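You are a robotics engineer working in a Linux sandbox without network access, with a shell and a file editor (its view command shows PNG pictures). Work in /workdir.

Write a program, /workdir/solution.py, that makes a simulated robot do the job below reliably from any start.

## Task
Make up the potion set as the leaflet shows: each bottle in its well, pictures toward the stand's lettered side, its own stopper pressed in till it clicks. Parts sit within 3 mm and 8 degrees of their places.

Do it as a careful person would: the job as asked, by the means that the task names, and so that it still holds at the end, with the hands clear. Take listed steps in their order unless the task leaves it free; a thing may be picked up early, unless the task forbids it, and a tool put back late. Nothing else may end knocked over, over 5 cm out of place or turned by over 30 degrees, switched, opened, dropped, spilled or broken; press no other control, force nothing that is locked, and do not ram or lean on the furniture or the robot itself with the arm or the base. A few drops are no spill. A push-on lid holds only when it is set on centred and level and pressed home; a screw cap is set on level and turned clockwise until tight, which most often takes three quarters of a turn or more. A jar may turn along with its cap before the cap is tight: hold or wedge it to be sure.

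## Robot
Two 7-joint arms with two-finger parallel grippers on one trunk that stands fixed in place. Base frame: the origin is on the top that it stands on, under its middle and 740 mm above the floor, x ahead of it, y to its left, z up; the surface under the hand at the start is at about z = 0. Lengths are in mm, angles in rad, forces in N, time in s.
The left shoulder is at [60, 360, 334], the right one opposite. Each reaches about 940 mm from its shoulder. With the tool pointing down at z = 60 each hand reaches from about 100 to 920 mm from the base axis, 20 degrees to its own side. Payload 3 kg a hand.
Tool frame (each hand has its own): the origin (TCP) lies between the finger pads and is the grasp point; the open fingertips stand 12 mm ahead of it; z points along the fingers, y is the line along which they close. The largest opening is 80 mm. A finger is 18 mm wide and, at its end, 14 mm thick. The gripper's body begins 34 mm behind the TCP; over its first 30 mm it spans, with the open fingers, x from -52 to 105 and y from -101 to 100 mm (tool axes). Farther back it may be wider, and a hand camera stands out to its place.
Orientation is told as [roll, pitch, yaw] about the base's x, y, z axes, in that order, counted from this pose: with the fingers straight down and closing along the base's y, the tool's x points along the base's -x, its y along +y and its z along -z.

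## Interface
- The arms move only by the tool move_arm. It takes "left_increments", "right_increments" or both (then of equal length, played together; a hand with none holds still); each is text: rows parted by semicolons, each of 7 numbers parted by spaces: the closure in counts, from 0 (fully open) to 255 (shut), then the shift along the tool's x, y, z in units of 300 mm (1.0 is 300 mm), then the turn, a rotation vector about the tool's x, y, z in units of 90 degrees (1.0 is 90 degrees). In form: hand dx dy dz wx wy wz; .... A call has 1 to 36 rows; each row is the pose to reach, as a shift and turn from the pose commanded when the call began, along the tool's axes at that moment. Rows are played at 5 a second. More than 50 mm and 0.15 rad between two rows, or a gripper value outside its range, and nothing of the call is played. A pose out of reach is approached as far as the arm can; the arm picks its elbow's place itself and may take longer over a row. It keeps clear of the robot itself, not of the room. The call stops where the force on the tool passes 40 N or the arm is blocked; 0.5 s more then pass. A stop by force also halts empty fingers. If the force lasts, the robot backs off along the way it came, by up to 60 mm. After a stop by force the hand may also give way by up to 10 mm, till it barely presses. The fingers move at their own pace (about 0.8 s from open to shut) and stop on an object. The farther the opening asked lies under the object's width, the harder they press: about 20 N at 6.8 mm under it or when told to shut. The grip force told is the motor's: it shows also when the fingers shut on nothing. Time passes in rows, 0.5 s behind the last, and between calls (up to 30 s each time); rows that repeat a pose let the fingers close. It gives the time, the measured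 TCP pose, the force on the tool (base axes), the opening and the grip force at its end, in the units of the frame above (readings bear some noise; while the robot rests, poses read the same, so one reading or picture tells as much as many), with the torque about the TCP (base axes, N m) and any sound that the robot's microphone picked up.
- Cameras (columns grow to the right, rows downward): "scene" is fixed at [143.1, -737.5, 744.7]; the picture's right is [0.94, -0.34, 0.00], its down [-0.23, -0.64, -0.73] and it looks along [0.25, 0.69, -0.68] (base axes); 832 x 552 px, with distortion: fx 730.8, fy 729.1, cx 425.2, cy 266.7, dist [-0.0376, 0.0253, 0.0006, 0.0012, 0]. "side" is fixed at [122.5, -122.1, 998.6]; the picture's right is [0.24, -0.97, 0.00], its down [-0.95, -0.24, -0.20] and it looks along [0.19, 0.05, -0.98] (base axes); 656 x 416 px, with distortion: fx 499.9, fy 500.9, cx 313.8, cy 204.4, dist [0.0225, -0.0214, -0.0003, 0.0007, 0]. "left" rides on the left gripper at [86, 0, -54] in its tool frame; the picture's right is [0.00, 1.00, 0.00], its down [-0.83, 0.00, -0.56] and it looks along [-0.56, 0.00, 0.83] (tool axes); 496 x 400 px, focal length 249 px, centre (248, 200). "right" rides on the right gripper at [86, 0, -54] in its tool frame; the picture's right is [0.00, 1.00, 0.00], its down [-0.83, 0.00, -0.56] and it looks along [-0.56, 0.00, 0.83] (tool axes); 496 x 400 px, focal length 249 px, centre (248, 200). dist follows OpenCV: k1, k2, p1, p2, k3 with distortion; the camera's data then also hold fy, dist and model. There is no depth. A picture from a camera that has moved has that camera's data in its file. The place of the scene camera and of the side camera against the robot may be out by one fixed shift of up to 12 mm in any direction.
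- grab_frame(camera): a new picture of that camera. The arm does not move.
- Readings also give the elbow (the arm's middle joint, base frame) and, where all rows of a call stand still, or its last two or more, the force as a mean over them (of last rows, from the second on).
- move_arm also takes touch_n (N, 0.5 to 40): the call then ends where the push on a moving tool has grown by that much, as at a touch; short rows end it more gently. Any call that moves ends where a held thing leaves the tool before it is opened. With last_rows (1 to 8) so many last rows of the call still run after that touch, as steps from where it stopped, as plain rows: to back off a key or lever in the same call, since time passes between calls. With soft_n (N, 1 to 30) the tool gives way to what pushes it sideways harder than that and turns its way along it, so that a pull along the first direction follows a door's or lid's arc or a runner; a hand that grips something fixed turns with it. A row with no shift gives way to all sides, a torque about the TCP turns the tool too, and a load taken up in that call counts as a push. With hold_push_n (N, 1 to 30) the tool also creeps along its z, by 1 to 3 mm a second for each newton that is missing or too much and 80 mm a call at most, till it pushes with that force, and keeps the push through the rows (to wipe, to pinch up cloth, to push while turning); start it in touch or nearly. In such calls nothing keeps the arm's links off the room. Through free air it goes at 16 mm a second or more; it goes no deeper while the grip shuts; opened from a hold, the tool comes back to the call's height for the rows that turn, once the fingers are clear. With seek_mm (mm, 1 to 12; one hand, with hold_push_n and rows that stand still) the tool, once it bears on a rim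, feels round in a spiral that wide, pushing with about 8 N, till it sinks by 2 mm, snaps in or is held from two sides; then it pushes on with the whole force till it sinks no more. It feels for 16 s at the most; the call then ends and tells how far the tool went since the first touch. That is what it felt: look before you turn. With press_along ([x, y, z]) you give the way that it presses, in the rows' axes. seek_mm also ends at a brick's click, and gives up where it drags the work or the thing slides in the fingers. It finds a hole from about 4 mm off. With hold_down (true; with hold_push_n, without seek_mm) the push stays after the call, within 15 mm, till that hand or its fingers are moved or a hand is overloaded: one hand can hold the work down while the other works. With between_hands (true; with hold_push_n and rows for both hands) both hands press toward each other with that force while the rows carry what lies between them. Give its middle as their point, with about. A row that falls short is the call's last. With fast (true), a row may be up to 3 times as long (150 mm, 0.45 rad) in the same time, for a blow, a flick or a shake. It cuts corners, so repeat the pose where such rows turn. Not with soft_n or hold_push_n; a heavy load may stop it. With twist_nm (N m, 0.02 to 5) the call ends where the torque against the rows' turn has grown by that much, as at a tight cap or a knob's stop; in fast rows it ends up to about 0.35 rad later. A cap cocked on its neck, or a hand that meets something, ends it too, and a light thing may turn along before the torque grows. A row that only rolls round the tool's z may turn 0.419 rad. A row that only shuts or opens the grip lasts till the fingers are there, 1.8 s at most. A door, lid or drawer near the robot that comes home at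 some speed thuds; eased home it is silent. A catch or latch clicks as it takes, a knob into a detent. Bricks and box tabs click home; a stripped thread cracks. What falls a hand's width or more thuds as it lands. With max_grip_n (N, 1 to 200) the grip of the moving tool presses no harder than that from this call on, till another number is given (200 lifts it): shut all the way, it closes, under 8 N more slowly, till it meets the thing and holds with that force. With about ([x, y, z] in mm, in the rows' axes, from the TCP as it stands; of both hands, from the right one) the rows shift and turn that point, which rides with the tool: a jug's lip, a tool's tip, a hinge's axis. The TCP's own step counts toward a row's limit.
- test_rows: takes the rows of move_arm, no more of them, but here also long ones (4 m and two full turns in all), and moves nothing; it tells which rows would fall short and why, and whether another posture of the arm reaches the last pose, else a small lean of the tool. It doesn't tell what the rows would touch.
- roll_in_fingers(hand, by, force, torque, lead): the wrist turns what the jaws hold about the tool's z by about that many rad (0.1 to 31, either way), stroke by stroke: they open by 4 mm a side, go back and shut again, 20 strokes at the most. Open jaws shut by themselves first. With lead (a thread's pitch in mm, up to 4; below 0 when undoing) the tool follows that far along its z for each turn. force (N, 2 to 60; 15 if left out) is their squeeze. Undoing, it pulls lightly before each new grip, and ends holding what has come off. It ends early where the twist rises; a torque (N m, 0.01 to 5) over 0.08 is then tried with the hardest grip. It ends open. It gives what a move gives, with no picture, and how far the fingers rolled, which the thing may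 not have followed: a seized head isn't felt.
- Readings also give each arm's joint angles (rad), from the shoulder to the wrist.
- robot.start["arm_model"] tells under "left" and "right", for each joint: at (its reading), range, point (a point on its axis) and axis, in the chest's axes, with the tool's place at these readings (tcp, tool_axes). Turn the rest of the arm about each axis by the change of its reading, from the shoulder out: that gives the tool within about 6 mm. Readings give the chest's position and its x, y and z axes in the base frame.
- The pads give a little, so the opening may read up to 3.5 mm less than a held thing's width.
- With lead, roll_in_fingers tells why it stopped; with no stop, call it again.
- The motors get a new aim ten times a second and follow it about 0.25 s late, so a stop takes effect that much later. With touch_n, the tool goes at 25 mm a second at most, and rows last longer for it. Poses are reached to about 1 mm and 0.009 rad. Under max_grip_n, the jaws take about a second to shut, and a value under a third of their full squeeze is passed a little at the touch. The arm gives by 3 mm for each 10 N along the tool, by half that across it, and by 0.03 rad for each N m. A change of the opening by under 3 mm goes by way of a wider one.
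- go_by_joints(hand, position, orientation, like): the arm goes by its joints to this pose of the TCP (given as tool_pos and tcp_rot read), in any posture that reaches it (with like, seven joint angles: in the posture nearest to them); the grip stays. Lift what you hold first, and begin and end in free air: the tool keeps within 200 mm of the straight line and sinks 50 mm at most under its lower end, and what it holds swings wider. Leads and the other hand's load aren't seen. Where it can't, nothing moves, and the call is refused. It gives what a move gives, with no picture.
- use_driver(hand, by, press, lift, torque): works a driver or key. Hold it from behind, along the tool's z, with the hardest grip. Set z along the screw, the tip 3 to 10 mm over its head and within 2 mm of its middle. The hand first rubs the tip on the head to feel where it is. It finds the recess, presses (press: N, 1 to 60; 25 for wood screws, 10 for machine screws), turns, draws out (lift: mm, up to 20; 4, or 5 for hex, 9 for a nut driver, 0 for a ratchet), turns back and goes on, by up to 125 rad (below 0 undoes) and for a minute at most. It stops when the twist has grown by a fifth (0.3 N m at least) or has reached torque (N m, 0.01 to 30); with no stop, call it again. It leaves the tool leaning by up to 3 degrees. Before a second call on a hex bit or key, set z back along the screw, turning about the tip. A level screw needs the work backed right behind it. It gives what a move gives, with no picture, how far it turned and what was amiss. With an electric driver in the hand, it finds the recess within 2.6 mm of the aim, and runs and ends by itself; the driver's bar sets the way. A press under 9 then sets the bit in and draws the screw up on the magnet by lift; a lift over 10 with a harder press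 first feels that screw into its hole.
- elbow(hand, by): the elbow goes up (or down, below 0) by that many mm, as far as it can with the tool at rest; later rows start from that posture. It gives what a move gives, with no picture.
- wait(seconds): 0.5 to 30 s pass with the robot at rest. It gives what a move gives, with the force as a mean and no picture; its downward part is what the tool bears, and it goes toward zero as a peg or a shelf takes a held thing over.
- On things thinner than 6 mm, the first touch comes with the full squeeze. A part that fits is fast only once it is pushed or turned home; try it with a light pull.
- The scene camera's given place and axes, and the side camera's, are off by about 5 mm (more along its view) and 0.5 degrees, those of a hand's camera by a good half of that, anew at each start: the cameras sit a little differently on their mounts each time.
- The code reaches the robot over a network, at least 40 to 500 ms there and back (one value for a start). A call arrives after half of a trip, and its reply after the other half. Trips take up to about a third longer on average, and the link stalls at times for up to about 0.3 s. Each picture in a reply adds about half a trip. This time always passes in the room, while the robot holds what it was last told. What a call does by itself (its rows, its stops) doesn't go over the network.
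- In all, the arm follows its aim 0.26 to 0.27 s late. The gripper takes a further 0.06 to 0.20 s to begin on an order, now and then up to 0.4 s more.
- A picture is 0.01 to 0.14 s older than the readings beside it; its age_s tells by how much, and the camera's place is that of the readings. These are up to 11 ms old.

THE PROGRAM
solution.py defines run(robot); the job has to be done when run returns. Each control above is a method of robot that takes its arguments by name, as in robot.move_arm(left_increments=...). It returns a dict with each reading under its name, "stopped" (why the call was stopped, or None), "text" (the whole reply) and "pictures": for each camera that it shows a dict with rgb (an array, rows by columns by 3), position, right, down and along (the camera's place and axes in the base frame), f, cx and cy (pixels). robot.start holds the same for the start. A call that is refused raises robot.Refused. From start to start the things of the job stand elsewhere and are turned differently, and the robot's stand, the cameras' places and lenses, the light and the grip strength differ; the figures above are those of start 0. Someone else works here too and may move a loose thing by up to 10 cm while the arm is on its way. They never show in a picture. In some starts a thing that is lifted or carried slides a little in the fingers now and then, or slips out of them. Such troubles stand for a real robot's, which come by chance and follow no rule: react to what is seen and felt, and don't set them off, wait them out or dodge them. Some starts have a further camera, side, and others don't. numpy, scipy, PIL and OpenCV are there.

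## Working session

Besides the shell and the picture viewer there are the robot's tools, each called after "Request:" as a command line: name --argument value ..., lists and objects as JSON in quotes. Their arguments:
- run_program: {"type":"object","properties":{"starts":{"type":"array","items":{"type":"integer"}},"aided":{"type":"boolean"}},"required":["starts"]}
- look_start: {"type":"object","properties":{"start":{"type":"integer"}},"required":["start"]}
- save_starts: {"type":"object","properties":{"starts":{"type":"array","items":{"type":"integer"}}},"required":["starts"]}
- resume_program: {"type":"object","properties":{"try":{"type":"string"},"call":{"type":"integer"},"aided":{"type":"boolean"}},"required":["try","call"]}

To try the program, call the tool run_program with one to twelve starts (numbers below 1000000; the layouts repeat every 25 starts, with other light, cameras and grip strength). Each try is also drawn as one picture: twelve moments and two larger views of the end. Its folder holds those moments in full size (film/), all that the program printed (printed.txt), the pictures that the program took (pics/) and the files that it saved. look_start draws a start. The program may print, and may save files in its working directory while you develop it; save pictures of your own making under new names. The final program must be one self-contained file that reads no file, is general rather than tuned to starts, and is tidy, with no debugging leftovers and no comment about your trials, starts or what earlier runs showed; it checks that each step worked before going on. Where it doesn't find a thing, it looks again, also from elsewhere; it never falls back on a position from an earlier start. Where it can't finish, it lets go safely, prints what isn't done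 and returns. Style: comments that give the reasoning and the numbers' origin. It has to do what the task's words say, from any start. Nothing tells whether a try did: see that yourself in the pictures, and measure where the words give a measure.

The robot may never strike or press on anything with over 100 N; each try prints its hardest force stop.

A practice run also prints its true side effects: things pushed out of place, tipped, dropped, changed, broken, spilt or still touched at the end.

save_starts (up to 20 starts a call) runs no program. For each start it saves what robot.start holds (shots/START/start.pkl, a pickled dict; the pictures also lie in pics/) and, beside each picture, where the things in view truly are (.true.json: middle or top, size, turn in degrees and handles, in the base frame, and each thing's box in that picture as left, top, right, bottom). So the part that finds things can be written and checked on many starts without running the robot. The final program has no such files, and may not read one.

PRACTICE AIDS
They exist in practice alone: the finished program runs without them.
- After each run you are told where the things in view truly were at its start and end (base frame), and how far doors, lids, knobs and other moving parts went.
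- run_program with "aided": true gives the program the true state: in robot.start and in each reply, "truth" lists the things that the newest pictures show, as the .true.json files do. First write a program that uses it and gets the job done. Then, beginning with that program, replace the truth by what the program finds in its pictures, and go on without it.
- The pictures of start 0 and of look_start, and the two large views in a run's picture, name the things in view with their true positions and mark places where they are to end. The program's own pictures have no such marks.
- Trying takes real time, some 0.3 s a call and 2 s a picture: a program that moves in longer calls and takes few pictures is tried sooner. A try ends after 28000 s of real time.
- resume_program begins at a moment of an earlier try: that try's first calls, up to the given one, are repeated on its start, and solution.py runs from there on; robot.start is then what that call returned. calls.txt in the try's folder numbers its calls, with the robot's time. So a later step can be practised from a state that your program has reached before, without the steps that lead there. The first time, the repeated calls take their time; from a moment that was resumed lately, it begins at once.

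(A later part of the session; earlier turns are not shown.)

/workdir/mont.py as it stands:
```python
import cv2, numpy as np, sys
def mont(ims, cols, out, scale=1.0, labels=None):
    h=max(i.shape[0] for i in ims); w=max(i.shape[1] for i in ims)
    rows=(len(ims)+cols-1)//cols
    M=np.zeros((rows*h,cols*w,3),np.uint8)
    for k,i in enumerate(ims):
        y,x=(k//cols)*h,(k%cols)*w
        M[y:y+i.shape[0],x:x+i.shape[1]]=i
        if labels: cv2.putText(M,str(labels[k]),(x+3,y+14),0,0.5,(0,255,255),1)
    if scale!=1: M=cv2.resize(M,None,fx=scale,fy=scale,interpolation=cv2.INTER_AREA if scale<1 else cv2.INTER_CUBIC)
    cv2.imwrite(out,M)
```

```bash
cd /workdir; cat src/f_plan.py src/g_table.py; tail -n +292 runs/013_start0/trace.txt | cut -c1-260 | head -70
```

```text
# ------------------------------------------------------------------ planning

FINGER_GAP = 5.0  # room on each side of a part when the fingers go round it


@dataclass(eq=False)
class Grasp:
    tool: np.ndarray  # in the part's frame
    width: float
    height: float     # where on the part's axis the pads close
    cost: float


def grasps_of(kind):
    """All ways to take a part: the pads close across its axis, and the hand may lean about the line between them.

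    The fingertips stand 12 mm ahead of the TCP, so the TCP is held back from the axis where the table is near.
    """
    anyhow = np.arange(24) * TURN / 24
    if kind.is_bottle:
        # The body guides a bottle best; the lip is for when the body can't be got at.
        holds = [(41, 4, kind.flats or anyhow, 0), (68, 3, anyhow, 4)]
    elif kind.colour == 'cyan':  # the crystal tapers, so it is held by its collar
        holds = [(14, 8, anyhow, 0), (14, 4, anyhow, 0.5)]
    else:
        holds = [(kind.mark, back, anyhow, cost) for back, cost in ((-1, 0), (4, 0.5), (7, 2))]
    grasps = []
    for height, back, directions, cost in holds:
        near = kind.corners if not kind.is_bottle or height < 50 else kind.pieces[2].corners
        for lean in range(-110, 111, 10):
            tools = [tool_pose((0, 0, height), direction - TURN / 4, rad(lean)) @ shift(0, 0, -back)
                     for direction in directions]
            # The part must stay clear of the hand's body, which is all boxes from the seventh on.
            if hand_clearance([raised(tools[0], 500)], 80, balls(kind.skin + 500 * UP, 0), 6)[0] > 4:
                # A camera that is raised sees less of the part's foot.
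                grasps += [Grasp(tool, round(np.ptp(near @ tool[:3, 1])), height,
                                 cost + (lean / (22 if lean > 0 else 30)) ** 2) for tool in tools]
    return grasps


def discomfort(arm, poses, opening, obstacles, least=2.0):
    """A cost for each tool pose that grows near obstacles and the joints' ends; infinite where it can't be."""
    _, first, back = np.unique(np.round(poses[:, :3].reshape(len(poses), -1) * 50), axis=0,
                               return_index=True, return_inverse=True)
    poses, cost = poses[first], np.full(len(first), np.inf)
    index = np.flatnonzero((poses[:, 2, 2] < -0.25) & (np.abs(poses[:, 2, 1]) < 0.2))  # fingers down and level
    if len(index):
        joints, spare = arm.solve(poses[index])
        index, joints, spare = index[spare > 0.06], joints[spare > 0.06], spare[spare > 0.06]
    if len(index):
        gaps = np.minimum(hand_clearance(poses[index], opening, obstacles), link_clearance(arm, joints, obstacles))
        cost[index] = np.where(gaps > least, 3 * ramp(gaps, least + 12, least) ** 2 + 3 * ramp(spare, 0.4, 0.06) ** 2
                               + 0.5 * ramp(gaps, 40, 0), np.inf)
    return cost[back.ravel()]


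def link_clearance(arm, joints, obstacles):
    links = arm.links(joints)
    gaps = links[..., 2] - links[..., 3]
    for radius in np.unique(obstacles[:, 3]):
        distance = cKDTree(obstacles[obstacles[:, 3] == radius, :3]).query(links[..., :3], distance_upper_bound=250)[0]
        gaps = np.minimum(gaps, distance - radius - links[..., 3])
    return gaps.min(1)


def routes(arm, start, goal, opening, obstacles, load=None):
    """Clear ways from start to goal, lowest first: straight up, round the shoulder, straight down.

    load is the held part's skin in the tool frame.  It is carried low, so that
    it has not far to fall; an empty hand passes above the tallest part (115 mm).
    """
    step = 44 if load is None else 34
    things = obstacles[obstacles[:, 3] < 15]
    tree = cKDTree(things[:, :3])

    def clear(poses):
        gaps = hand_clearance(poses, opening, obstacles)
        if load is not None:
            skins = np.array([apply(pose, load) for pose in poses])
            posts = length(skins[:, ::4, None] - POST[:, :3]) - POST[:, 3]
            gaps = np.min([gaps, tree.query(skins, distance_upper_bound=40)[0].min(1), skins[..., 2].min(1) - 5,
                           posts.min((1, 2)) + 5], 0)
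        return gaps

    # Near its ends a way need not be freer than they are.
    need = np.clip(clear([start, goal]) - 2, -50, 13)
    lowest = max(min(start[2, 3], goal[2, 3]), 150 if load is None else 0)
    for by_hub in (False, True):
        for z in lowest + np.array([0, 20, 40, 65, 95, 135, 190, 260]):
            corners = [raised(pose, max(0, z - pose[2, 3])) for pose in [start] + by_hub * [arm.hub] + [goal]]
            legs = list(zip([start] + corners, corners + [goal]))
            fine = [start] + [pose for a, b in legs for pose in arm.sweep(a, b, 20)]
            places = np.array([pose[:2, 3] for pose in fine])
            needed = np.min([np.minimum(13, need[k] + 0.25 * length(places - end[:2, 3]))
                             for k, end in enumerate((start, goal))], 0)
            if np.any(clear(fine) < needed):
                continue
            if link_clearance(arm, arm.solve(np.array(fine[::2]))[0], things).min() < 0:
                continue
            # The arm follows 0.26 s late and cuts corners, so each leg eases to a halt.
            yield [pose for a, b in legs for pose in arm.sweep(a, b, step)] + [goal]


def thinned(poses, most=30):
    """Fewer poses of the same way, for the robot's own check."""
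    return [poses[i] for i in np.unique(np.linspace(0, len(poses) - 1, min(most, 2 + len(poses) // 3)).astype(int))]


def viewpoints(point, distances=(190, 250), elevations=(42, 55, 70)):
    """Tool poses from which the camera has this point clear of the fingers."""
    poses = []
    for distance, elevation, azimuth, aside in lattice(distances, rad(elevations), np.arange(24) * TURN / 24,
                                                       rad([-25, 0, 25])):
        eye = point + distance * np.array([np.cos(azimuth) * np.cos(elevation), np.sin(azimuth) * np.cos(elevation),
                                           np.sin(elevation)])
        # With the fingers straight down the camera looks 56 degrees below level.
        pose = tool_pose(eye, azimuth + np.pi + aside, elevation - rad(56 + 7))
        poses.append(pose @ shift(*-HAND_CAMERA[:3, 3]))
    return np.array(poses)


# ------------------------------------------------- what is known of the table

STAND_SKIN = lattice(np.linspace(-114, 114, 30), np.linspace(-30, 30, 9), [STAND_TOP - 1])


def least_likeness(kind):
    """The likeness that tells a part from its look-alikes; the white eyeball stands out least from the table."""
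    return 0.25 if kind.colour == 'white' else 0.36


def middle_of(kind, pose):
    return apply(pose, [0, 0, kind.height / 2])


class Table:
    """Where everything was last seen."""

    def __init__(self):
        self.stand = None
        self.at = {}         # each part's pose
        self.sure = set()    # the loose parts whose pose is beyond doubt
        self.shown = {}      # the pictures of each part since it last moved
        self.seated = set()  # the parts that are in their places
        self.leaflets, self.clutter = [], np.zeros((0, 3))

    def home(self, kind):
        """The part's place in the finished set."""
        if kind.is_bottle:
            return self.stand @ WELLS[BOTTLES.index(kind)]
        return self.at[BOTTLES[STOPPERS.index(kind)]] @ SEAT

    def move_stand(self, stand):
        """Take a new measure of the stand; what is seated goes along."""
        for kind in self.seated:
            self.at[kind] = stand @ inverse(self.stand) @ self.at[kind]
        self.stand = stand

    def shape(self, kind):
        return SUNK[kind] if kind in self.seated else kind

    def bodies(self, *without):
        return [body for kind, pose in self.at.items() if kind not in without
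                for body in bodies_of(self.shape(kind), pose)]

    def things(self, *without):
        rows = [balls(leaflet_points(self.leaflets), 8), balls(self.clutter, 2)]
        rows += [balls(apply(pose, kind.skin), 1) for kind, pose in self.at.items() if kind not in without]
        return np.vstack(rows + ([] if self.stand is None else [balls(apply(self.stand, STAND_SKIN), 1)]))

    def take_stand(self, views):
        """Find the stand, first where it was."""
        stand, _, share = fit_stand(views, self.stand, hiders=self.bodies()) if self.stand is not None else (0, 0, 0)
        stand = stand if share > 0.5 else find_stand(views)
        if stand is not None:
            self.move_stand(stand)
        return stand is not None

    def take_parts(self, views):
        """Find every loose part anew.  The bottles go first, because they are large and share the stoppers' colours."""
        self.at = {kind: self.at[kind] for kind in self.seated}
        for kind in KINDS:
            if kind not in self.seated:
                self.search(kind, views)
                if kind in self.at and tilt_of(self.at[kind]) > 0.1:
                    self.sure.discard(kind)  # how a fallen part lies shows only from close by

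    def search(self, kind, views, near=None):
        """Take the best match for a part, if there is any; a poor one still tells where to look."""
        pose, score = search_part(views, kind, self.bodies(kind), near,
                                  lambda places: before_leaflets(self.leaflets, places))
        self.at.pop(kind, None)
        self.sure.discard(kind)
        if score > 0.4 * least_likeness(kind):
            self.at[kind], self.shown[kind] = pose, list(views)
        if score > least_likeness(kind):
            self.sure.add(kind)

    def matches(self, kind, view, pose, support):
        mask = view.free(in_front(view, self.bodies(kind), pose[:3, 3]))
        return support > 0.2 and likeness([view], [mask], self.shape(kind), pose) > 0.5 * least_likeness(kind)

    def follow(self, kind, view):
        """Measure a part again from close by.  Gives whether it is still where it was."""
        pose, support = refit([view], kind, self.at[kind], self.bodies(kind))
        if not self.matches(kind, view, pose, support):
            self.sure.discard(kind)
            return False
        self.at[kind] = pose
        self.shown[kind].append(view)
        return True

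    def sits(self, kind, view):
        """Whether the picture shows a seated part upright and at its full depth."""
        about = frame(origin=self.at[kind][:3, 3])
        pose, support = fit_part([view], SUNK[kind], self.at[kind], (0.4, 0.4, 3, 0.01, 0.01, 1e-6), about,
                                 (4, 2, 1), self.bodies(kind))
        return self.matches(kind, view, pose, support) and abs(pose[2, 3] - self.at[kind][2, 3]) < 2

    def label(self, kind):
        """The turn that brings a bottle's picture to -y (None while in doubt), and each turn with its odds."""
        turns, evidence, seen = label_evidence(self.shown[kind], kind, self.at[kind], self.bodies(kind))
        best = evidence.argmax()
        sure = evidence[best] > 0.4 * seen[best] and seen[best] > (0.4 if kind.flats else 0.9)
        # A picture that is on none of the other sides is on this one.
        sure |= bool(kind.flats) and np.sort(evidence)[-2] < -0.5 and evidence[best] > -0.05
        return turns[best] if sure else None, turns, np.exp(3 * np.clip(evidence, -1, 1))

    def free_spot(self, kind, near):
        """A place in the middle of the table, in easy reach of both arms, that is far from everything."""
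        places = lattice(np.arange(230, 421, 10), np.arange(-220, 121, 10))
        room = cKDTree(self.things(kind)[:, :2]).query(places)[0]
        return places[np.argmax(np.minimum(room, 90) - 0.03 * length(places - near[:2]))]
[169] slide to [ 366.62 -181.29   70.38] miss [ 0.58 -0.31 -0.58]
[170] look left tool [ 366.93 -181.16   70.06] cam-reading [-0.27  0.44  0.26]
[170] fit_part square bottle HELD [-8.1  -0.07 44.46] yaw -179.4 tilt 169.3 support 0.62
[170] in_hand belief [-7.37  0.   44.78] yaw 180.0 tilt 170.0
[170] fit_stand 1 views [366.47 -96.73   0.  ] yaw -89.6 tilt 0.0 agree 19 share 0.68
[171]   move left 1 {'touch_n': 4.0} t 300.7 [366.9, -182.4, 67.5] [-0.007, 0.175, -1.562] F [-0.7, 0.2, -0.7] w 29.6 20.0 elb 527 j3 -0.22 
[171] slide to [ 367.01 -181.25   67.88] miss [-0.11 -1.15 -0.38]
[172]   move left 16 {'touch_n': 4.0} t 304.5 [367.4, -182.5, 49.5] [-0.007, 0.176, -1.562] F [-0.2, 0.8, 0.5] w 29.6 20.0 elb 515 j3 -0.211 ["stopped in row 15 (left hand): the force on the tool changed by as much as was asked; the commanded pose now lies on 
[172] slide to [ 366.9  -182.4    44.37] miss [ 0.5  -0.1   5.13]
[172] >> release square bottle  
[173]   move left 2 {} t 306.1 [366.3, -182.2, 49.4] [-0.007, 0.176, -1.562] F [0.6, -0.6, -0.4] w 39.5 0.1 elb 515 j3 -0.211 
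[174]   move left 6 {} t 308.1 [366.7, -182.9, 104.0] [-0.007, 0.175, -1.562] F [-0.3, 0.0, -0.8] w 39.5 0.1 elb 544 j3 -0.216 
[174] slide to [ 366.3 -182.2  104.4] miss [ 0.4 -0.7 -0.4]
[175] look left tool [ 366.37 -182.35  103.93] cam-reading [-0.33  0.55 -0.07]
[175] fit_part square bottle [ 366.78 -180.49    3.93] yaw -89.6 tilt 0.3 support 0.92
[175] likeness 0.70
[175] SETBACK there is no way to take the crystal stopper
[175] >> back_off
[176]   move left 2 {} t 317.9 [366.2, -182.6, 130.2] [-0.007, 0.175, -1.562] F [0.2, 0.3, 1.0] w 31.5 0.1 elb 558 j3 -0.218 
[176] slide to [ 366.7 -182.9  130. ] miss [-0.5  0.3  0.2]
[176] >> survey
[178]   move left 20 {} t 323.0 [386.0, 270.2, 326.7] [0.004, -0.007, 0.002] F [-0.7, -0.2, 0.5] w 79.8 0.1 elb 619 j3 -0.426 
[179] look left tool [386.16 270.7  327.08] cam-reading [0.16 0.5  0.38]
[181]   move left 9 {} t 326.3 [385.7, 68.7, 327.2] [-0.002, 0.008, -0.005] F [-0.8, -0.1, -0.2] w 79.8 0.0 elb 661 j3 -0.251 
[182] look left tool [385.76  69.5  327.3 ] cam-reading [0.06 0.8  0.1 ]
[184]   move left 8 {} t 329.5 [301.8, 30.5, 247.0] [0.0, 0.597, 0.007] F [0.4, 0.2, -0.4] w 79.8 0.1 elb 653 j3 -0.305 
[185] look left tool [301.24  31.5  246.65] cam-reading [-0.56  1.   -0.35]
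[187]   move left 9 {} t 332.8 [300.9, 231.3, 245.8] [-0.002, 0.597, -0.002] F [-0.1, -0.2, 0.1] w 79.8 0.1 elb 652 j3 -0.487 
[188] look left tool [300.7  231.96 245.88] cam-reading [-0.2   0.66  0.08]
[190]   move left 13 {} t 336.9 [381.1, 408.5, 370.5] [0.003, 0.003, -1.204] F [-0.2, 0.3, 0.2] w 79.8 0.1 elb 550 j3 -0.714 
[192]   move right 9 {} t 339.9 [386.1, -329.6, 325.8] [0.003, 0.004, 0.004] F [-0.1, -0.3, 0.8] w 80.1 0.0 elb 627 j3 0.161 
[193] look right tool [ 386.45 -328.81  325.66] cam-reading [ 0.35  0.79 -0.14]
[195]   move right 9 {} t 343.2 [387.4, -129.8, 326.5] [0.0, -0.003, -0.005] F [-0.3, 0.0, 0.1] w 80.1 0.1 elb 645 j3 0.492 
[196] look right tool [ 387.93 -129.38  326.77] cam-reading [0.53 0.42 0.27]
[198]   move right 8 {} t 346.3 [300.8, -100.4, 246.8] [-0.002, 0.597, 0.0] F [0.1, -1.0, -0.5] w 80.1 0.0 elb 657 j3 0.494 
[199] look right tool [ 301.7  -100.01  246.78] cam-reading [ 0.9   0.39 -0.02]
[201]   move right 9 {} t 349.6 [300.9, -299.4, 246.8] [0.003, 0.604, 0.002] F [0.6, 0.0, -0.5] w 80.1 0.0 elb 656 j3 0.248 
[202] look right tool [ 301.42 -299.09  246.58] cam-reading [ 0.52  0.31 -0.22]
[202] fit_stand 8 views [366.47 -96.73   0.  ] yaw -89.6 tilt 0.0 agree 0 share 0.00
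[202] search_part crystal stopper [ 161.77 -226.31   -0.  ] yaw 6.1 tilt 0.0 score 0.42
[202] search_part toadstool stopper [168.58  65.09  -0.  ] yaw -0.0 tilt 0.0 score 0.45
[202] search_part eyeball stopper [520.35 -26.52  -0.  ] yaw -0.0 tilt 0.0 score 0.30
[202] search_part pumpkin stopper [229.15  78.89  -0.  ] yaw -0.0 tilt 0.0 score 0.61
[204]   move right 10 {} t 363.0 [289.4, -460.7, 370.0] [-0.004, 0.004, 0.8] F [0.7, -0.4, 0.1] w 80.1 0.1 elb 554 j3 -0.248 
[204] SETBACK there is no way to take the crystal stopper
[204] >> back_off
[205]   move left 1 {} t 371.6 [381.1, 408.3, 370.4] [0.003, 0.003, -1.202] F [0.2, 0.6, -1.3] w 31.2 0.1 elb 550 j3 -0.712 
[205] slide to [381.1 408.5 370.5] miss [ 0.  -0.2 -0.1]
[205] >> survey
[207]   move left 12 {} t 375.1 [385.9, 270.4, 327.2] [-0.002, 0.008, 0.0] F [0.9, 0.4, 0.2] w 80.2 0.0 elb 623 j3 -0.401 
[208] look left tool [385.77 271.02 327.42] cam-reading [-0.13  0.62  0.22]
[210]   move left 9 {} t 378.5 [386.1, 69.8, 326.2] [-0.004, 0.0, 0.0] F [0.8, 0.5, 0.2] w 80.2 0.1 elb 660 j3 -0.192 
[211] look left tool [386.11  70.26 326.22] cam-reading [0.01 0.46 0.02]
[213]   move left 8 {} t 381.6 [301.2, 29.7, 246.0] [0.0, 0.593, 0.0] F [0.4, 0.4, -0.5] w 80.2 0.1 elb 653 j3 -0.237 
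[214] look left tool [301.35  30.57 245.84] cam-reading [ 0.15  0.87 -0.16]
[216]   move left 9 {} t 384.9 [301.0, 230.6, 247.9] [0.009, 0.599, 0.005] F [-0.2, -0.5, -0.4] w 80.2 0.0 elb 650 j3 -0.431 
[217] look left tool [301.   230.94 247.59] cam-reading [-0.    0.34 -0.31]
[219]   move left 13 {} t 389.1 [380.9, 410.3, 368.7] [-0.005, 0.002, -1.203] F [0.8, 0.2, 0.6] w 80.2 0.1 elb 559 j3 -0.693 
[221]   move right 9 {} t 392.0 [387.3, -329.1, 327.5] [0.002, 0.002, -0.004] F [0.0, 0.0, -0.2] w 80.1 0.0 elb 627 j3 0.162 
[222] look right tool [ 388.05 -328.5   327.06] cam-reading [ 0.75  0.6  -0.44]
[224]   move right 8 {} t 395.1 [385.4, -130.6, 326.0] [0.002, -0.007, 0.004] F [0.0, -0.3, 1.2] w 80.1 0.2 elb 643 j3 0.504 
[225] look right tool [ 385.78 -130.14  325.92] cam-reading [ 0.38  0.46 -0.08]
[227]   move right 8 {} t 398.3 [300.4, -99.9, 246.7] [0.0, 0.602, -0.002] F [0.1, -0.6, -0.4] w 80.1 0.2 elb 655 j3 0.51 
[228] look right tool [301.24 -99.5  246.38] cam-reading [ 0.84  0.4  -0.32]
[230]   move right 9 {} t 401.6 [300.9, -300.2, 247.2] [0.0, 0.602, -0.003] F [-0.4, -1.2, 0.4] w 80.1 0.1 elb 655 j3 0.264 
[231] look right tool [ 301.74 -299.7   246.98] cam-reading [ 0.84  0.5  -0.22]
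[231] fit_stand 8 views [367.11 -96.88   0.  ] yaw -89.9 tilt 0.0 agree 0 share 0.00
[231] search_part crystal stopper [ 162.15 -226.46   -0.  ] yaw 7.2 tilt 0.0 score 0.41
[231] search_part toadstool stopper [169.05  64.8   -0.  ] yaw -0.0 tilt 0.0 score 0.42
[231] search_part eyeball stopper [520.37 -26.54  -0.  ] yaw -0.0 tilt 0.0 score 0.31
```

```bash
cd /workdir; cat src/b_view.py src/c_parts.py
```

```text
# ------------------------------------------------------------------ pictures

# The hand camera in the tool frame, as its pictures' data give it.
HAND_CAMERA = frame(np.array([[0, -0.8268, -0.5625], [1, 0, 0], [0, -0.5625, 0.8268]]), (86.3, 0, -53.8))

# Hue (degrees), its spread and the least saturation of each material, once the
# table is balanced to grey.  Gloss and shade change the saturation, hardly the hue.
HUES = {'orange': (22, 8, 0.52), 'red': (0, 12, 0.38), 'green': (108, 28, 0.3), 'purple': (268, 28, 0.2),
        'cyan': (175, 22, 0.29), 'cork': (31, 8, 0.46), 'stem': (70, 45, 0.4), 'gold': (38, 12, 0.25),
        'wood': (35, 9, 0.26), 'blue': (195, 18, 0.12)}


def ramp(value, zero, one):
    return np.clip((value - zero) / (one - zero), 0, 1)


@dataclass
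class Camera:
    """What is learnt about one hand camera: how it sits on its mount, and its colour cast."""
    mount: np.ndarray = field(default_factory=lambda: np.zeros(6))
    grey: np.ndarray = field(default_factory=lambda: np.full(3, 170.0))
    calibrated: bool = False


class View:
    """One picture of a hand camera."""

    def __init__(self, camera, picture, opening):
        self.camera = camera
        self.raw = np.asarray(picture['rgb'])
        self.focal = picture['f']
        self.centre = np.array([picture['cx'], picture['cy']]) - 0.5  # as an array index
        axes = Rotation.from_matrix(np.array([picture['right'], picture['down'], picture['along']]).T)
        self.given = frame(axes.as_matrix(), picture['position'])
        self.tool = self.given @ inverse(HAND_CAMERA)
        self.layers = {}
        self.clear = np.ones(self.raw.shape[:2], np.uint8)
        self.clear[:2] = self.clear[-14:] = self.clear[:, :2] = self.clear[:, -2:] = 0
        for side in (-1, 1):
            finger = [(x * half, side * (opening / 2 + y), z) for x in (-1, 1)
                      for half, thick, z in ((9, 14, 12), (9, 15, -6), (11, 27, -22), (11, 27, -45))
                      for y in (0, thick)]
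            self.paint(self.clear, apply(self.tool, finger), 0, 3 if camera.calibrated else 9)

    @property
    def pose(self):
        return self.given @ nudge(self.camera.mount)

    def depth(self, points):
        pose = self.pose
        return (points - pose[:3, 3]) @ pose[:3, 2]

    def project(self, points):
        local = apply(inverse(self.pose), points)
        return local[..., :2] / np.maximum(local[..., 2:], 1) * self.focal + self.centre

    def rays(self, pixels):
        local = np.c_[(pixels - self.centre) / self.focal, np.ones(len(pixels))]
        return unit(local) @ self.pose[:3, :3].T

    def paint(self, image, points, value, grow=0):
        """Fill the convex outline of these points, grown by so many pixels."""
        if self.depth(points).min() > 5:
            hull = cv2.convexHull(np.round(self.project(points).clip(-2000, 2000) * 8).astype(np.int32))
            cv2.fillConvexPoly(image, hull, value, shift=3)
            if grow:
                cv2.polylines(image, [hull], True, value, 2 * grow, shift=3)

    def free(self, hiders=()):
        """The pixels that neither the fingers nor these convex bodies hide."""
        mask = self.clear.copy()
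        for corners in hiders:
            self.paint(mask, corners, 0, 2)
        return mask

    def layer(self, name):
        """The balanced picture ('rgb', 'light'), or how well each pixel fits a material (0 to 1)."""
        if name not in self.layers:
            self.layers[name] = self.work_out(name).astype(np.float32)
        return self.layers[name]

    def work_out(self, name):
        if name == 'rgb':
            return cv2.GaussianBlur(self.raw / self.camera.grey, (0, 0), 0.6)
        rgb = self.layer('rgb')
        if name == 'light':
            return rgb.mean(2)
        if name == 'hue':
            return cv2.cvtColor(rgb, cv2.COLOR_RGB2HSV)[..., 0]
        if name == 'saturation':
            return np.ptp(rgb, axis=2) / (rgb.max(2) + 0.03)
        saturation = self.layer('saturation')
        if name in ('white', 'pale'):  # white that burns out in the picture has no colour cast to take off
            saturation = np.minimum(saturation, np.where(self.raw.max(2) > 225, np.ptp(self.raw, axis=2) / 255, 1))
        if name == 'white':  # no colour, and lighter than what lies round it
            light = self.layer('light')
            around = cv2.medianBlur(np.uint8(np.clip(light * 150, 0, 255)), 41) / 150
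            return ramp(saturation, 0.2, 0.12) * ramp(light / (around + 0.02), 1.0, 1.15)
        if name == 'pale':
            return ramp(saturation, 0.2, 0.12) * ramp(self.layer('light'), 0.25, 0.4)
        if name == 'line':  # thin, golden and lighter than both its sides
            light = self.layer('light')
            ridge = cv2.morphologyEx(light, cv2.MORPH_TOPHAT, np.ones((7, 7), np.uint8)) / (light + 0.15)
            return cv2.dilate(ramp(ridge, 0.05, 0.3) * self.layer('gold'), np.ones((3, 3), np.uint8))
        hue, spread, least = HUES[name.split()[-1]]
        least *= 0.6 if name.startswith('tint') else 1
        off = np.abs((self.layer('hue') - hue + 180) % 360 - 180)
        return ramp(off, 1.35 * spread, 0.85 * spread) * ramp(saturation, 0.8 * least, 1.2 * least)


def sample(image, pixels):
    """The image's values at these places (any shape), and 0 outside it."""
    flat = pixels.reshape(-1, 2).clip(-9, 9999).astype(np.float32)
    rows = np.resize(flat, (len(flat) // 1000 + 1, 1000, 2)) if len(flat) else np.zeros((1, 1, 2), np.float32)
    values = cv2.remap(image.astype(np.float32, copy=False), rows, None, cv2.INTER_LINEAR)
    return values.reshape((-1,) + image.shape[2:])[:len(flat)].reshape(pixels.shape[:-1] + image.shape[2:])


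def vote(views, name, points, masks=None):
    """For each point, the mean fit to a material over the views that show its place, and their number."""
    total, seen = np.zeros(len(points)), np.zeros(len(points))
    for view, mask in zip(views, masks or [view.clear for view in views]):
        pixels = view.project(points)
        shown = sample(mask, pixels) > 0.5
        total += shown * sample(view.layer(name), pixels)
        seen += shown
    return total / np.maximum(seen, 1), seen


def balance(camera, views):
    """Take the bare table between the two arms, where it is lit, as this camera's grey."""
    table = lattice(np.arange(50, 155, 3), np.arange(-230, 230, 3), [0])
    colours = np.vstack([sample(view.raw, view.project(table))[sample(view.clear, view.project(table)) > 0.5]
                         for view in views])
    camera.grey = np.median(colours[colours.sum(1) >= np.median(colours.sum(1))], 0)
    for view in views:
        view.layers.clear()


def peak(scores):
    """Where each row has its greatest value, between the samples, and that value."""
    index = 1 + scores[:, 1:-1].argmax(1)
    before, top, after = (scores[np.arange(len(scores)), index + k] for k in (-1, 0, 1))
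    return index + np.clip(0.5 * (after - before) / np.maximum(2 * top - before - after, 1e-6), -0.5, 0.5), top


# ----------------------------------------------------------------- the stand

def well_rims():
    """Points on the middle of the gold line round each well, and a step of 1 mm across the line."""
    points, across = [], []
    for well, kind in zip(WELLS, BOTTLES):
        section = kind.pieces[0].section
        for a, b in zip(section, np.roll(section, -1, 0)):
            out = unit(np.array([b[1] - a[1], a[0] - b[0]]))
            for share in np.linspace(0.12, 0.88, int(length(b - a) / 3)) if length(b - a) > 9 else [0.5]:
                # The line is 2.1 mm wide and begins 0.8 mm outside the bottle.
                points.append([*(a + share * (b - a) + 1.9 * out + well[:2, 3]), STAND_TOP])
                across.append([*out, 0])
    return np.array(points), np.array(across)


RIM_POINTS, RIM_ACROSS = well_rims()
STAND_CORNERS = np.vstack([np.c_[STAND_OUTLINE, np.full(6, z)] for z in (0, STAND_TOP)])


def find_rims(view, mask, stand, reach):
    """Look for the gold lines within reach (mm) of where they should be.

    Gives the number of points that could be seen, and for those found their
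    index, their place in the picture and the picture's direction across the line.
    """
    points, across = apply(stand, RIM_POINTS), RIM_ACROSS @ stand[:3, :3].T
    pixels = view.project(points)
    along = unit(view.project(points + 0.1 * np.cross(across, UP)) - pixels)
    normal = np.c_[along[:, 1], -along[:, 0]]
    scale = np.abs(((view.project(points + across) - pixels) * normal).sum(1))
    index = np.flatnonzero((sample(mask, pixels) > 0.9) & (scale > 0.45) & (view.depth(points) > 30))
    pixels, normal, scale = pixels[index, None], normal[index, None], scale[index, None, None]
    steps = np.linspace(-1, 1, 41)[:, None] * np.maximum(reach * scale, 1.5)
    places = pixels + steps * normal
    light = view.layer('light')

    def lightness(offset):
        return sample(light, places + offset * normal)

    # Gold has black on both sides; the light is level where both its edges have been passed equally far.
    middle, half = lightness(0), 1.07 * scale
    sides = np.maximum(lightness(-half - 1.7), lightness(half + 1.7))
    ridge = (lightness(-half / 2) + middle + lightness(half / 2)) / 3 - sides
    at, height = peak(ridge / (middle + 0.15) * ramp(sample(view.layer('gold'), places), -0.3, 0.5))
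    found = pixels[:, 0] + (at[:, None] / 20 - 1) * steps[:, -1] * normal[:, 0]
    for _ in range(2):
        inner, outer = (sample(light, found + k * np.maximum(half[:, 0], 1) * normal[:, 0]) for k in (-1, 1))
        top = sample(light, found)
        low = [sample(light, found + k * (half[:, 0] + 2) * normal[:, 0]) for k in (-1, 1)]
        share = [(edge - foot) / np.maximum(top - foot, 0.02) for edge, foot in zip((inner, outer), low)]
        found += np.clip(share[1] - share[0], -0.5, 0.5)[:, None] * normal[:, 0]
    good = height > 0.12
    return len(index), index[good], found[good], normal[good, 0]


def fit_stand(views, stand, reaches=(5, 3, 1.5), hiders=(), calibrate=None):
    """Fit the stand's place to its gold lines; gives its pose and the number and share of points that agree.

    With calibrate, that camera's seat on its mount is fitted too: seen from
    several sides, the lines only stay put if the seat is right.
    """
    masks = [view.free(hiders) for view in views]
    agree = visible = 0
    for reach in reaches:
        sightings = [find_rims(view, mask, stand, reach) for view, mask in zip(views, masks)]
        visible = sum(s[0] for s in sightings)
        if sum(len(s[1]) for s in sightings) < 15:
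            return stand, 0, 0.0

        def moved(x, start=stand):
            return start @ shift(x[0], x[1], 0) @ spin('z', x[2])

        def misses(x, sightings=sightings):
            if calibrate:
                calibrate.mount = x[3:].copy()
            gaps = [((view.project(apply(moved(x), RIM_POINTS[index])) - found) * normal).sum(1)
                    for view, (_, index, found, normal) in zip(views, sightings)]
            return np.concatenate(gaps + [x / (10 * sizes[:len(x)])])

        sizes = np.array([2, 2, 0.02, 1, 1, 1, 0.002, 0.002, 0.002])
        x = np.r_[0, 0, 0, calibrate.mount] if calibrate else np.zeros(3)
        x = least_squares(misses, x, loss='soft_l1', f_scale=0.3, x_scale=sizes[:len(x)], max_nfev=25).x
        gaps = misses(x)[:-len(x)]
        agree = np.sum(np.abs(gaps) < (0.7 if all(view.camera.calibrated for view in views) else 1.8))
        stand = moved(x)
    return stand, agree, agree / max(visible, 1)


def find_stand(views):
    """Search the whole table for the pattern of the four gold lines.  Gives a pose or None."""
    step = 2.5
    xs, ys = np.arange(40, 620, step), np.arange(-560, 360, step)
    plan = vote(views, 'line', lattice(xs, ys, [STAND_TOP]))[0].reshape(len(xs), len(ys)).astype(np.float32)
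    guesses = []
    for yaw in np.arange(0, TURN, rad(3)):
        pattern = np.zeros((101, 101), np.float32)
        for offset, weight in ((0, 1), (-7, -0.5), (7, -0.5)):
            cells = np.round(apply(spin('z', yaw), RIM_POINTS + offset * RIM_ACROSS) / step).astype(int) + 50
            np.add.at(pattern, (cells[:, 0], cells[:, 1]), weight)
        score = cv2.filter2D(plan, -1, cv2.GaussianBlur(pattern, (0, 0), 0.7))
        i, j = np.unravel_index(score.argmax(), score.shape)
        guesses.append((score[i, j], xs[i], ys[j], yaw))
    # The pattern is nearly the same end for end, so both ways round are tried.
    fits = [fit_stand(views, shift(x, y, 0) @ spin('z', yaw + flip), (7, 4, 3))
            for _, x, y, yaw in sorted(guesses)[-3:] for flip in (0, np.pi)]
    stand, agree, share = max(fits, key=lambda fit: fit[1])
    return stand if agree > 60 and share > 0.35 else None


# ----------------------------------------------------------------- the parts

def layered(view, kind, pose):
    """The part's pieces from front to back, each with the corners of its outline."""
    eye = apply(inverse(pose), view.pose[:3, 3])[2]
    for piece in sorted(kind.pieces, key=lambda p: max(p.profile[0][0] - eye, eye - p.profile[-1][0])):
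        pixels = view.project(apply(pose, piece.corners))
        hull = cv2.convexHull(pixels.astype(np.float32), returnPoints=False)[:, 0]
        yield piece, piece.corners[hull], pixels[hull]


def outline(view, kind, pose):
    """Points of the part on the edges that this view shows, their outward direction and their colour."""
    shapes = []
    for piece, corners, pixels in layered(view, kind, pose):
        sides = np.roll(pixels, -1, 0) - pixels
        shapes.append((piece, corners, pixels, length(sides), unit(np.c_[sides[:, 1], -sides[:, 0]])))
    points, normals, colours = [], [], []
    for i, (piece, corners, pixels, sides, outward) in enumerate(shapes):
        ends = np.r_[0, np.cumsum(sides)]
        marks = np.arange(1, ends[-1], max(2, ends[-1] / 150))
        side = np.searchsorted(ends, marks) - 1
        share = ((marks - ends[side]) / sides[side])[:, None]
        on_edge = corners[side] * (1 - share) + np.roll(corners, -1, 0)[side] * share
        places = view.project(apply(pose, on_edge))
        keep = np.ones(len(marks), bool)
        for j, (other, _, others, _, out) in enumerate(shapes):
            if j < i or (j > i and other.colour == piece.colour):
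                keep &= ((places[:, None] - others) * out).sum(2).max(1) > 1.5
        points.append(on_edge[keep])
        normals.append(outward[side[keep]])
        colours += [piece.colour] * keep.sum()
    return np.vstack(points), np.vstack(normals), np.array(colours)


def find_edges(view, mask, kind, pose, reach):
    """Look for the part's edges within reach (mm) of its outline.

    An edge is a step in the picture where the piece's own colour ends.  Gives
    points of the part, the edges' places and directions, and a weight from 0 to 1.
    """
    points, normals, colours = outline(view, kind, pose)
    pixels = view.project(apply(pose, points))
    span = max(2.0, reach * view.focal / max(view.depth(apply(pose, points)).mean(), 30))
    shown = np.all([sample(mask, pixels + k * normals) > 0.9 for k in (-2, 0, 2)], 0)
    points, normals, colours, pixels = points[shown], normals[shown], colours[shown], pixels[shown]
    steps = np.arange(-np.ceil(span) - 3, np.ceil(span) + 3.1, 0.5)
    places = pixels[:, None] + steps[:, None] * normals[:, None]
    rgb = sample(view.layer('rgb'), places)
    own = np.zeros(places.shape[:2])
    for colour in set(colours):
        own[colours == colour] = sample(view.layer(colour), places[colours == colour])
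    inside = np.max([own[:, k:k - 12] for k in (0, 2, 4)], 0)
    outside = (own[:, 10:-2] + own[:, 12:]) / 2
    step = length(rgb[:, 8:-4] - rgb[:, 4:-8]) / (length(rgb[:, 6:-6]) + 0.3) ** 0.5
    prior = np.exp(-0.3 * (steps[6:-6] / span) ** 2) * sample(mask, places[:, 6:-6])
    # White has no hue to tell it from the table, so there the step itself counts for more.
    agreement = np.clip(inside - 0.7 * outside, 0, 1) + np.where(colours == 'white', 0.5, 0.1)[:, None]
    at, _ = peak(step * agreement * prior)
    rows, near = np.arange(len(at)), np.round(at).astype(int)
    weight = ramp(step[rows, near], 0.02, 0.12) * np.clip(agreement[rows, near], 0, 1)
    # The colour only chooses the step.  Its place is where the light, which is
    # about the square of a pixel's value, changes fastest: blur leaves that in place.
    change = length(rgb[:, 8:-4] ** 2 - rgb[:, 4:-8] ** 2)
    at, _ = peak(change * (np.abs(np.arange(step.shape[1]) - near[:, None]) <= 3))
    return points, pixels + (steps[6] + at / 2)[:, None] * normals, normals, weight


def fit_part(views, kind, prior, slack, about=None, reaches=(5, 2.5, 1, 1), hiders=(), held=False):
    """Fit a part's pose to its edges; gives the pose and the share of its outline that agrees.

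    slack tells how far the pose may stray from the prior along and round the
    axes of `about` (the part's own, if none).  A held part is given in the tool frame.
    """
    about = prior if about is None else about
    slack = np.array(slack, float)
    masks = [view.free(in_front(view, hiders, (view.tool @ prior if held else prior)[:3, 3])) for view in views]
    x, support = np.zeros(6), 0.0

    def posed(x, view=None):
        pose = about @ nudge(x * slack) @ inverse(about) @ prior
        return view.tool @ pose if held and view else pose

    for reach in reaches:
        edges = [(view, *find_edges(view, mask, kind, posed(x, view), reach)) for view, mask in zip(views, masks)
                 if view.depth(posed(x, view)[:3, 3]) > 45]
        weight = np.concatenate([np.zeros(0)] + [edge[4] for edge in edges])
        if weight.sum() < 6:
            return posed(x), 0.0

        def misses(x, edges=edges):
            return np.concatenate([((view.project(apply(posed(x, view), points)) - found) * normals).sum(1)
                                   for view, points, found, normals, _ in edges])

        gaps = misses(x)
        slopes = np.array([(misses(x + 0.01 * e) - gaps) / 0.01 for e in np.eye(6)]).T
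        change = np.zeros(6)
        for tolerance in np.geomspace(max(reach, 1), max(reach / 4, 0.5), 6):
            # Neighbouring edge points err alike, so each counts as if it were good to 1.5 pixels only.
            w = weight / (1 + ((gaps + slopes @ change) / tolerance) ** 2) ** 1.5 / 1.5 ** 2
            change = -np.linalg.solve(slopes.T * w @ slopes + np.eye(6), slopes.T * w @ gaps + x)
        x = x + change
        support = np.mean(np.minimum(2 * weight, 1) * (np.abs(gaps + slopes @ change) < 1))
    return posed(x), support


def in_front(view, bodies, point):
    """Those convex bodies that lie nearer to the camera than the point."""
    eye = view.pose[:3, 3]
    return [body for body in bodies if length(body.mean(0)[:2] - eye[:2]) < length(point[:2] - eye[:2]) + 5]


def bodies_of(kind, pose):
    return [apply(pose, piece.corners) for piece in kind.pieces]


def likeness(views, masks, kind, pose):
    """How well the part, put there, explains the colours: they should fill its outline and end at it."""
    tally = {piece.colour: np.zeros(2) for piece in kind.pieces}
    spill = weight = 0.0
    for view, mask in zip(views, masks):
        corners = apply(pose, kind.corners)
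        if view.depth(corners).min() < 30:
            continue
        pixels = view.project(corners)
        low = np.maximum(pixels.min(0).astype(int) - 6, 0)
        high = np.minimum(pixels.max(0).astype(int) + 8, mask.shape[::-1])
        if np.any(high - low < 8):
            continue
        window = np.s_[low[1]:high[1], low[0]:high[0]]
        drawn = np.zeros(mask[window].shape, np.uint8)
        pieces = list(layered(view, kind, pose))[::-1]
        for number, (_, _, hull) in enumerate(pieces, 1):
            cv2.fillConvexPoly(drawn, np.round((hull - low) * 8).astype(np.int32), number, shift=3)
        shown = mask[window] > 0
        inside = (drawn > 0) & shown
        border = (cv2.dilate(drawn, np.ones((11, 11), np.uint8)) > 0) & (drawn == 0) & shown
        if inside.sum() > 20 and border.any():
            share = inside.sum() / np.count_nonzero(drawn)
            for number, (piece, _, _) in enumerate(pieces, 1):
                fits = view.layer(piece.colour)[window][(drawn == number) & shown]
                tally[piece.colour] += share / inside.sum() * np.array([fits.sum(), fits.size])
            spill += share * view.layer(kind.colour)[window][border].mean()
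            weight += share
    if weight == 0:
        return 0.0
    # Each colour has to be there: a small piece such as the iris counts for more than its area.
    filled, area = np.array([row for row in tally.values() if row[1] > 0]).T
    filled = np.exp(np.average(np.log(filled / area + 0.05), weights=area ** 0.5)) - 0.05
    return (filled * weight - 1.3 * spill) / (weight + 0.2)


def resting(kind, tilt, yaw, roll, place):
    """The pose of the part at rest on the table, with its coloured middle over this place."""
    pose = spin('z', yaw) @ spin('y', tilt) @ spin('z', roll)
    middle = apply(pose, [0, 0, kind.mark])
    return shift(place[0] - middle[0], place[1] - middle[1], -apply(pose, kind.corners)[:, 2].min()) @ pose


def refit(views, kind, pose, hiders=(), reaches=(5, 2.5, 1, 1)):
    """Fit a part that rests somewhere.

    It can slide and turn.  A fallen one may also be propped up or rolled over, but one picture can't tell that.
    """
    if tilt_of(pose) < 1e-3:
        turns = kind.flats or kind.colour == 'cyan'
        return fit_part(views, kind, pose, (8, 8, 1e-3, 1e-6, 1e-6, 0.3 if turns else 1e-6), None, reaches, hiders)
    about = frame(origin=apply(pose, [0, 0, kind.mark])) @ spin('z', heading(pose[:, 2]))
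    slack = (6, 6, 1, 0.1 if kind.flats else 1e-6, 0.04, 0.2) if len(views) > 1 else (6, 6, 1e-3, 1e-6, 1e-6, 0.2)
    return fit_part(views, kind, pose, slack, about, reaches, hiders)


def search_part(views, kind, known=(), near=None, within=None):
    """Look for one part, standing or lying.  Gives its pose and likeness, or None and 0.

    known are the convex bodies of parts already found, whose pixels are spoken
    for; within tells for an array of places whether the part can be there.
    """
    masks = [view.free(known) for view in views]
    xs, ys = np.arange(-60, 640, 4.0), np.arange(-580, 440, 4.0)
    if near is not None:
        xs, ys = xs[np.abs(xs - near[0]) < 130], ys[np.abs(ys - near[1]) < 130]
    places = lattice(xs, ys)
    guesses = []
    for fallen in (False, True):
        # The white eyeball is told by its iris or, on its side, by its cork.
        colour, heights = kind.colour, [12] if fallen else [10, 30, 50, 65] if kind.is_bottle else [kind.mark]
        if colour == 'white':
            colour, heights = ('cork', [10]) if fallen else ('green', [38])
        votes = [vote(views, colour, np.c_[places, np.full(len(places), z)], masks) for z in heights]
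        plan = np.mean([share * seen / (seen + 0.3) for share, seen in votes], 0)
        plan = (plan if within is None else plan * within(places)).reshape(len(xs), len(ys))
        plan = ndimage.gaussian_filter(plan, 1.0) - ndimage.gaussian_filter(plan, 7.0)
        tops = np.flatnonzero((plan == ndimage.maximum_filter(plan, 7)) & (plan > 0.08))
        for place in places[tops[np.argsort(-plan.flat[tops])[:5]]]:
            if not fallen:
                poses = [resting(kind, 0, yaw, 0, place) for yaw in (rad([0, 45, 90, 135]) if kind.flats else [0])]
            else:
                ahead = 15 if kind.colour == 'white' else 0
                poses = [resting(kind, tilt, yaw, -kind.flats[0] if kind.flats else 0,
                                 place + ahead * np.array([np.cos(yaw), np.sin(yaw)]))
                         for tilt in kind.rests for yaw in np.arange(12) * TURN / 12]
            scored = sorted(((likeness(views, masks, kind, pose), pose) for pose in poses), key=lambda g: -g[0])
            guesses += scored[:3 if fallen else 2]
    best, best_score = None, 0.0
    for _, pose in sorted(guesses, key=lambda g: -g[0])[:6]:
        pose, support = refit(views, kind, pose, known, (9, 6, 3, 2))
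        score = likeness(views, masks, kind, pose) * (0.6 + 0.4 * support)
        if score > best_score:
            best, best_score = pose, score
    return best, best_score


def label_evidence(views, kind, pose, hiders=()):
    """For each turn of the bottle about its axis that leaves its shape as it is: is the picture on -y then?

    Gives the turns, the evidence (above 0 for, below 0 against) and how well that side was seen.
    The label is cream, 17 mm wide (20 on the oval) and reaches from 21.5 to 44 mm.
    """
    turns = np.array(kind.flats) + TURN / 4 if kind.flats else np.arange(0, TURN, rad(1))
    front = kind.pieces[0].section[kind.pieces[0].section[:, 1] < 1e-6]
    front = front[np.argsort(front[:, 0])]
    edge = 10 if kind.colour == 'red' else 8.5
    label = lattice(np.linspace(2, 2 * edge - 2, 7) - edge, np.linspace(24, 41.5, 6))
    around = lattice(np.linspace(-6, 6, 5), [12, 17, 47])
    if not kind.flats:  # the round one can be turned anyhow, so the label's sides are needed too
        label = np.vstack([label] + 2 * [lattice([-edge + 0.6, edge - 0.6], np.linspace(24, 41.5, 6))])
        around = np.vstack([around] + [lattice([-edge - k, edge + k], np.linspace(24, 41.5, 6)) for k in (0.6, 1.5, 3)])
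    x, z = np.vstack([label, around]).T
    patch = np.c_[x, np.interp(x, *front.T), z]
    poses = np.array([pose @ spin('z', turn) for turn in turns])
    points = patch @ poses[:, :3, :3].transpose(0, 2, 1) + poses[:, None, :3, 3]
    evidence, seen = np.zeros(len(turns)), np.zeros(len(turns))
    for view in views:
        middle = points[:, :len(label)].mean(1)
        depth = view.depth(middle)
        if depth.min() < 30:
            continue
        pixels = view.project(points)
        shown = sample(view.free(in_front(view, hiders, pose[:3, 3])), pixels) > 0.9
        # Gloss thins the bottle's colour out but keeps its hue, which the label has not.
        own = sample(view.layer('tint ' + kind.colour), pixels)
        on, off = ((own * shown)[:, part].sum(1) / np.maximum(shown[:, part].sum(1), 1)
                   for part in (np.s_[:len(label)], np.s_[len(label):]))
        facing = -(unit(view.pose[:3, 3] - middle) * poses[:, :3, 1]).sum(1)
        weight = ramp(facing, 0.25, 0.6) * ramp(shown.mean(1), 0.5, 0.9) * ramp(depth, 600, 200) * ramp(off, 0.2, 0.6)
        evidence += weight * (1 - 2 * np.minimum(on / np.maximum(off, 0.05), 1))
        seen += weight
    return turns, evidence, seen
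```

```bash
cd /workdir; cat dev.py replay.py t11.py; ls runs/013_start0 runs/013_start0/film
```

```text
import glob,pickle,time,os
for _f in sorted(glob.glob('/workdir/src/[a-z]_*.py')): exec(compile(open(_f).read(),_f,'exec'))
from mont import mont
np.set_printoptions(precision=2,suppress=True,linewidth=200)
def kind_of(n):
    for k in KINDS:
        if k.name.split()[0]==n.split()[0] and k.name.split()[-1]==n.split()[-1]: return k
def load8(run):
    L=pickle.load(open(f'{run}/log.pkl','rb')); C={'left':Camera(),'right':Camera()}
    V=[(l[0],l[1],View(C[l[1]],l[2],l[3][l[1]+'_gripper_width'])) for l in L if l[1] in C]
    for h in C:
        vs=[v for t,c,v in V if c==h and t=='survey']
        if vs: balance(C[h],vs)
    T={}
    for l in L:
        for t in l[4] or []: T[t['name'] if t['name']!='leaflet' else 'leaflet%d'%(t['centre'][1]>100)]=t
    return C,V,T
def yaw_of(P): return np.degrees(heading(P[:,0]))
def calibrated8(run):
    f=f'v/cal_{os.path.basename(run)}.pkl'
    C,V,T=load8(run)
    if not os.path.exists(f):
        t=T['potion stand']; S=shift(*t['centre'][:2],0)@spin('z',rad(t['yaw']))
        for h in C:
            vs=[v for g,c,v in V if c==h and np.linalg.norm(v.pose[:3,3]-S[:3,3])<450]
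            if vs: S=fit_stand(vs,S,(7,4,2,1.5),calibrate=C[h])[0]
        pickle.dump((S,{h:C[h].mount for h in C}),open(f,'wb'))
    S,M=pickle.load(open(f,'rb'))
    for h in C: C[h].mount=M[h]; C[h].calibrated=True
    return C,V,T,S
def draw(view,kind,pose,size=220,reach=1,half=None,edges=True):
    c=view.project(apply(pose,[[0,0,kind.height/2]]))[0]; half=half or kind.height*.62*view.focal/view.depth(apply(pose,[0,0,kind.height/2])); k=size/2/half
    M=np.array([[-k,0,size/2+k*c[0]],[0,-k,size/2+k*c[1]]])
    im=cv2.warpAffine(view.raw[:,:,::-1].copy(),M,(size,size),flags=cv2.INTER_CUBIC)
    P,N,_=outline(view,kind,pose)
    for p in view.project(apply(pose,P))@M[:,:2].T+M[:,2]: cv2.circle(im,tuple(np.round(p*8).astype(int)),8,(255,255,0),-1,shift=3)
    if edges:
        P,F,N,W=find_edges(view,view.clear,kind,pose,reach)
        for p,w in zip(F@M[:,:2].T+M[:,2],W):
            if w>.3: cv2.circle(im,tuple(np.round(p*8).astype(int)),8,(255,0,255),-1,shift=3)
    return im
"""Re-run the job offline on a recorded try: python3 replay.py RUN [stop_at_call]; leaves `job`, `LOG`."""
import sys
exec(open('/workdir/dev.py').read())
def unpack(rep):
    rep=dict(rep); rep['pictures']={c:dict(p,rgb=cv2.imdecode(p['rgb'],1)) for c,p in rep['pictures'].items()}; return rep
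def load(run):
    d=glob.glob(f'/workdir/runs/{run}*')[0]; return pickle.load(open(d+'/log.pkl','rb'))
class Stop(BaseException): pass
class Fake:
    class Refused(Exception): pass
    def __init__(s,run,stop=None): s.start,s.log=load(run); s.n=0; s.stop=stop or len(s.log)
    def __getattr__(s,name):
        def call(**kw):
            if s.n>=s.stop: raise Stop
            n,k,rep=s.log[s.n]
            if n!=name: print('diverged at',s.n,n,name); raise Stop
            s.n+=1
            if isinstance(rep,str): raise s.Refused(rep)
            return unpack(rep)
        return call
def replay(name,stop=None):
    global job
    old=Job.__init__
    def init(s,r):
        global job; job=s; old(s,r)
    Job.__init__=init
    f=Fake(name,stop)
    try: run(f)
    except Stop: pass
    Job.__init__=old
    return f
def view_at(f,n,cams=None):
    "picture of call number n (as in the trace)"
    name,kw,rep=f.log[n-1]; h=kw['camera']; rep=unpack(rep)
    cam=cams[h] if cams else [a for a in job.arms if a.side==h][0].camera
    w=[l[2][h+'_gripper_width'] for l in f.log[:n] if l[0]=='move_arm' and not isinstance(l[2],str)][-1]
    return View(cam,rep['pictures'][h],w)
def truth_at(f,n,name):
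    for l in f.log[:n][::-1]:
        for t in (l[2].get('truth') or [] if not isinstance(l[2],str) else []):
            if name in t['name']: return t
exec(open('t10.py').read().split("if __name__")[0])
for s,ki in ((2,4),(16,6),(18,4),(21,4),(23,4)):
    r=R(); r.start=pickle.load(open(f'shots/{s}/start.pkl','rb')); A={h:Arm(r,h) for h in('right','left')}
    at,S,obs=scene(s); k=KINDS[ki]
    T=at[k]@np.array([g.tool for g in G[k]]); w=max(g.width for g in G[k])+10
    down=T[:,2,2]<-.25
    print(s,k.name,len(T),down.sum(),w,'axis',at[k][:3,2],'lowest',apply(at[k],k.corners)[:,2].min())
    for h,a in A.items():
        o=A['left' if h=='right' else 'right']
        j,sp=a.solve(T[down])
        parts={'obs':obs,'post':POST,'base':a.base(),'other':o.parked_body(),'parts':np.vstack([balls(apply(P,kk.skin),1) for kk,P in at.items() if kk is not k]),'none':np.array([[9999,0,0,1.]])}
        print('  ',h,'reach',(sp>.06).sum(),{n:((hand_clearance(T[down],w,O)>2).sum(),(link_clearance(a,j,O)>2).sum()) for n,O in parts.items()})
runs/013_start0:
calls.txt
film
film.png
log.pkl
pics
printed.txt
solution.py
trace.txt

runs/013_start0/film:
00_0s.png
01_27s.png
02_68s.png
03_98s.png
04_137s.png
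05_175s.png
06_224s.png
07_280s.png
08_360s.png
09_449s.png
10_566s.png
11_685s.png
```

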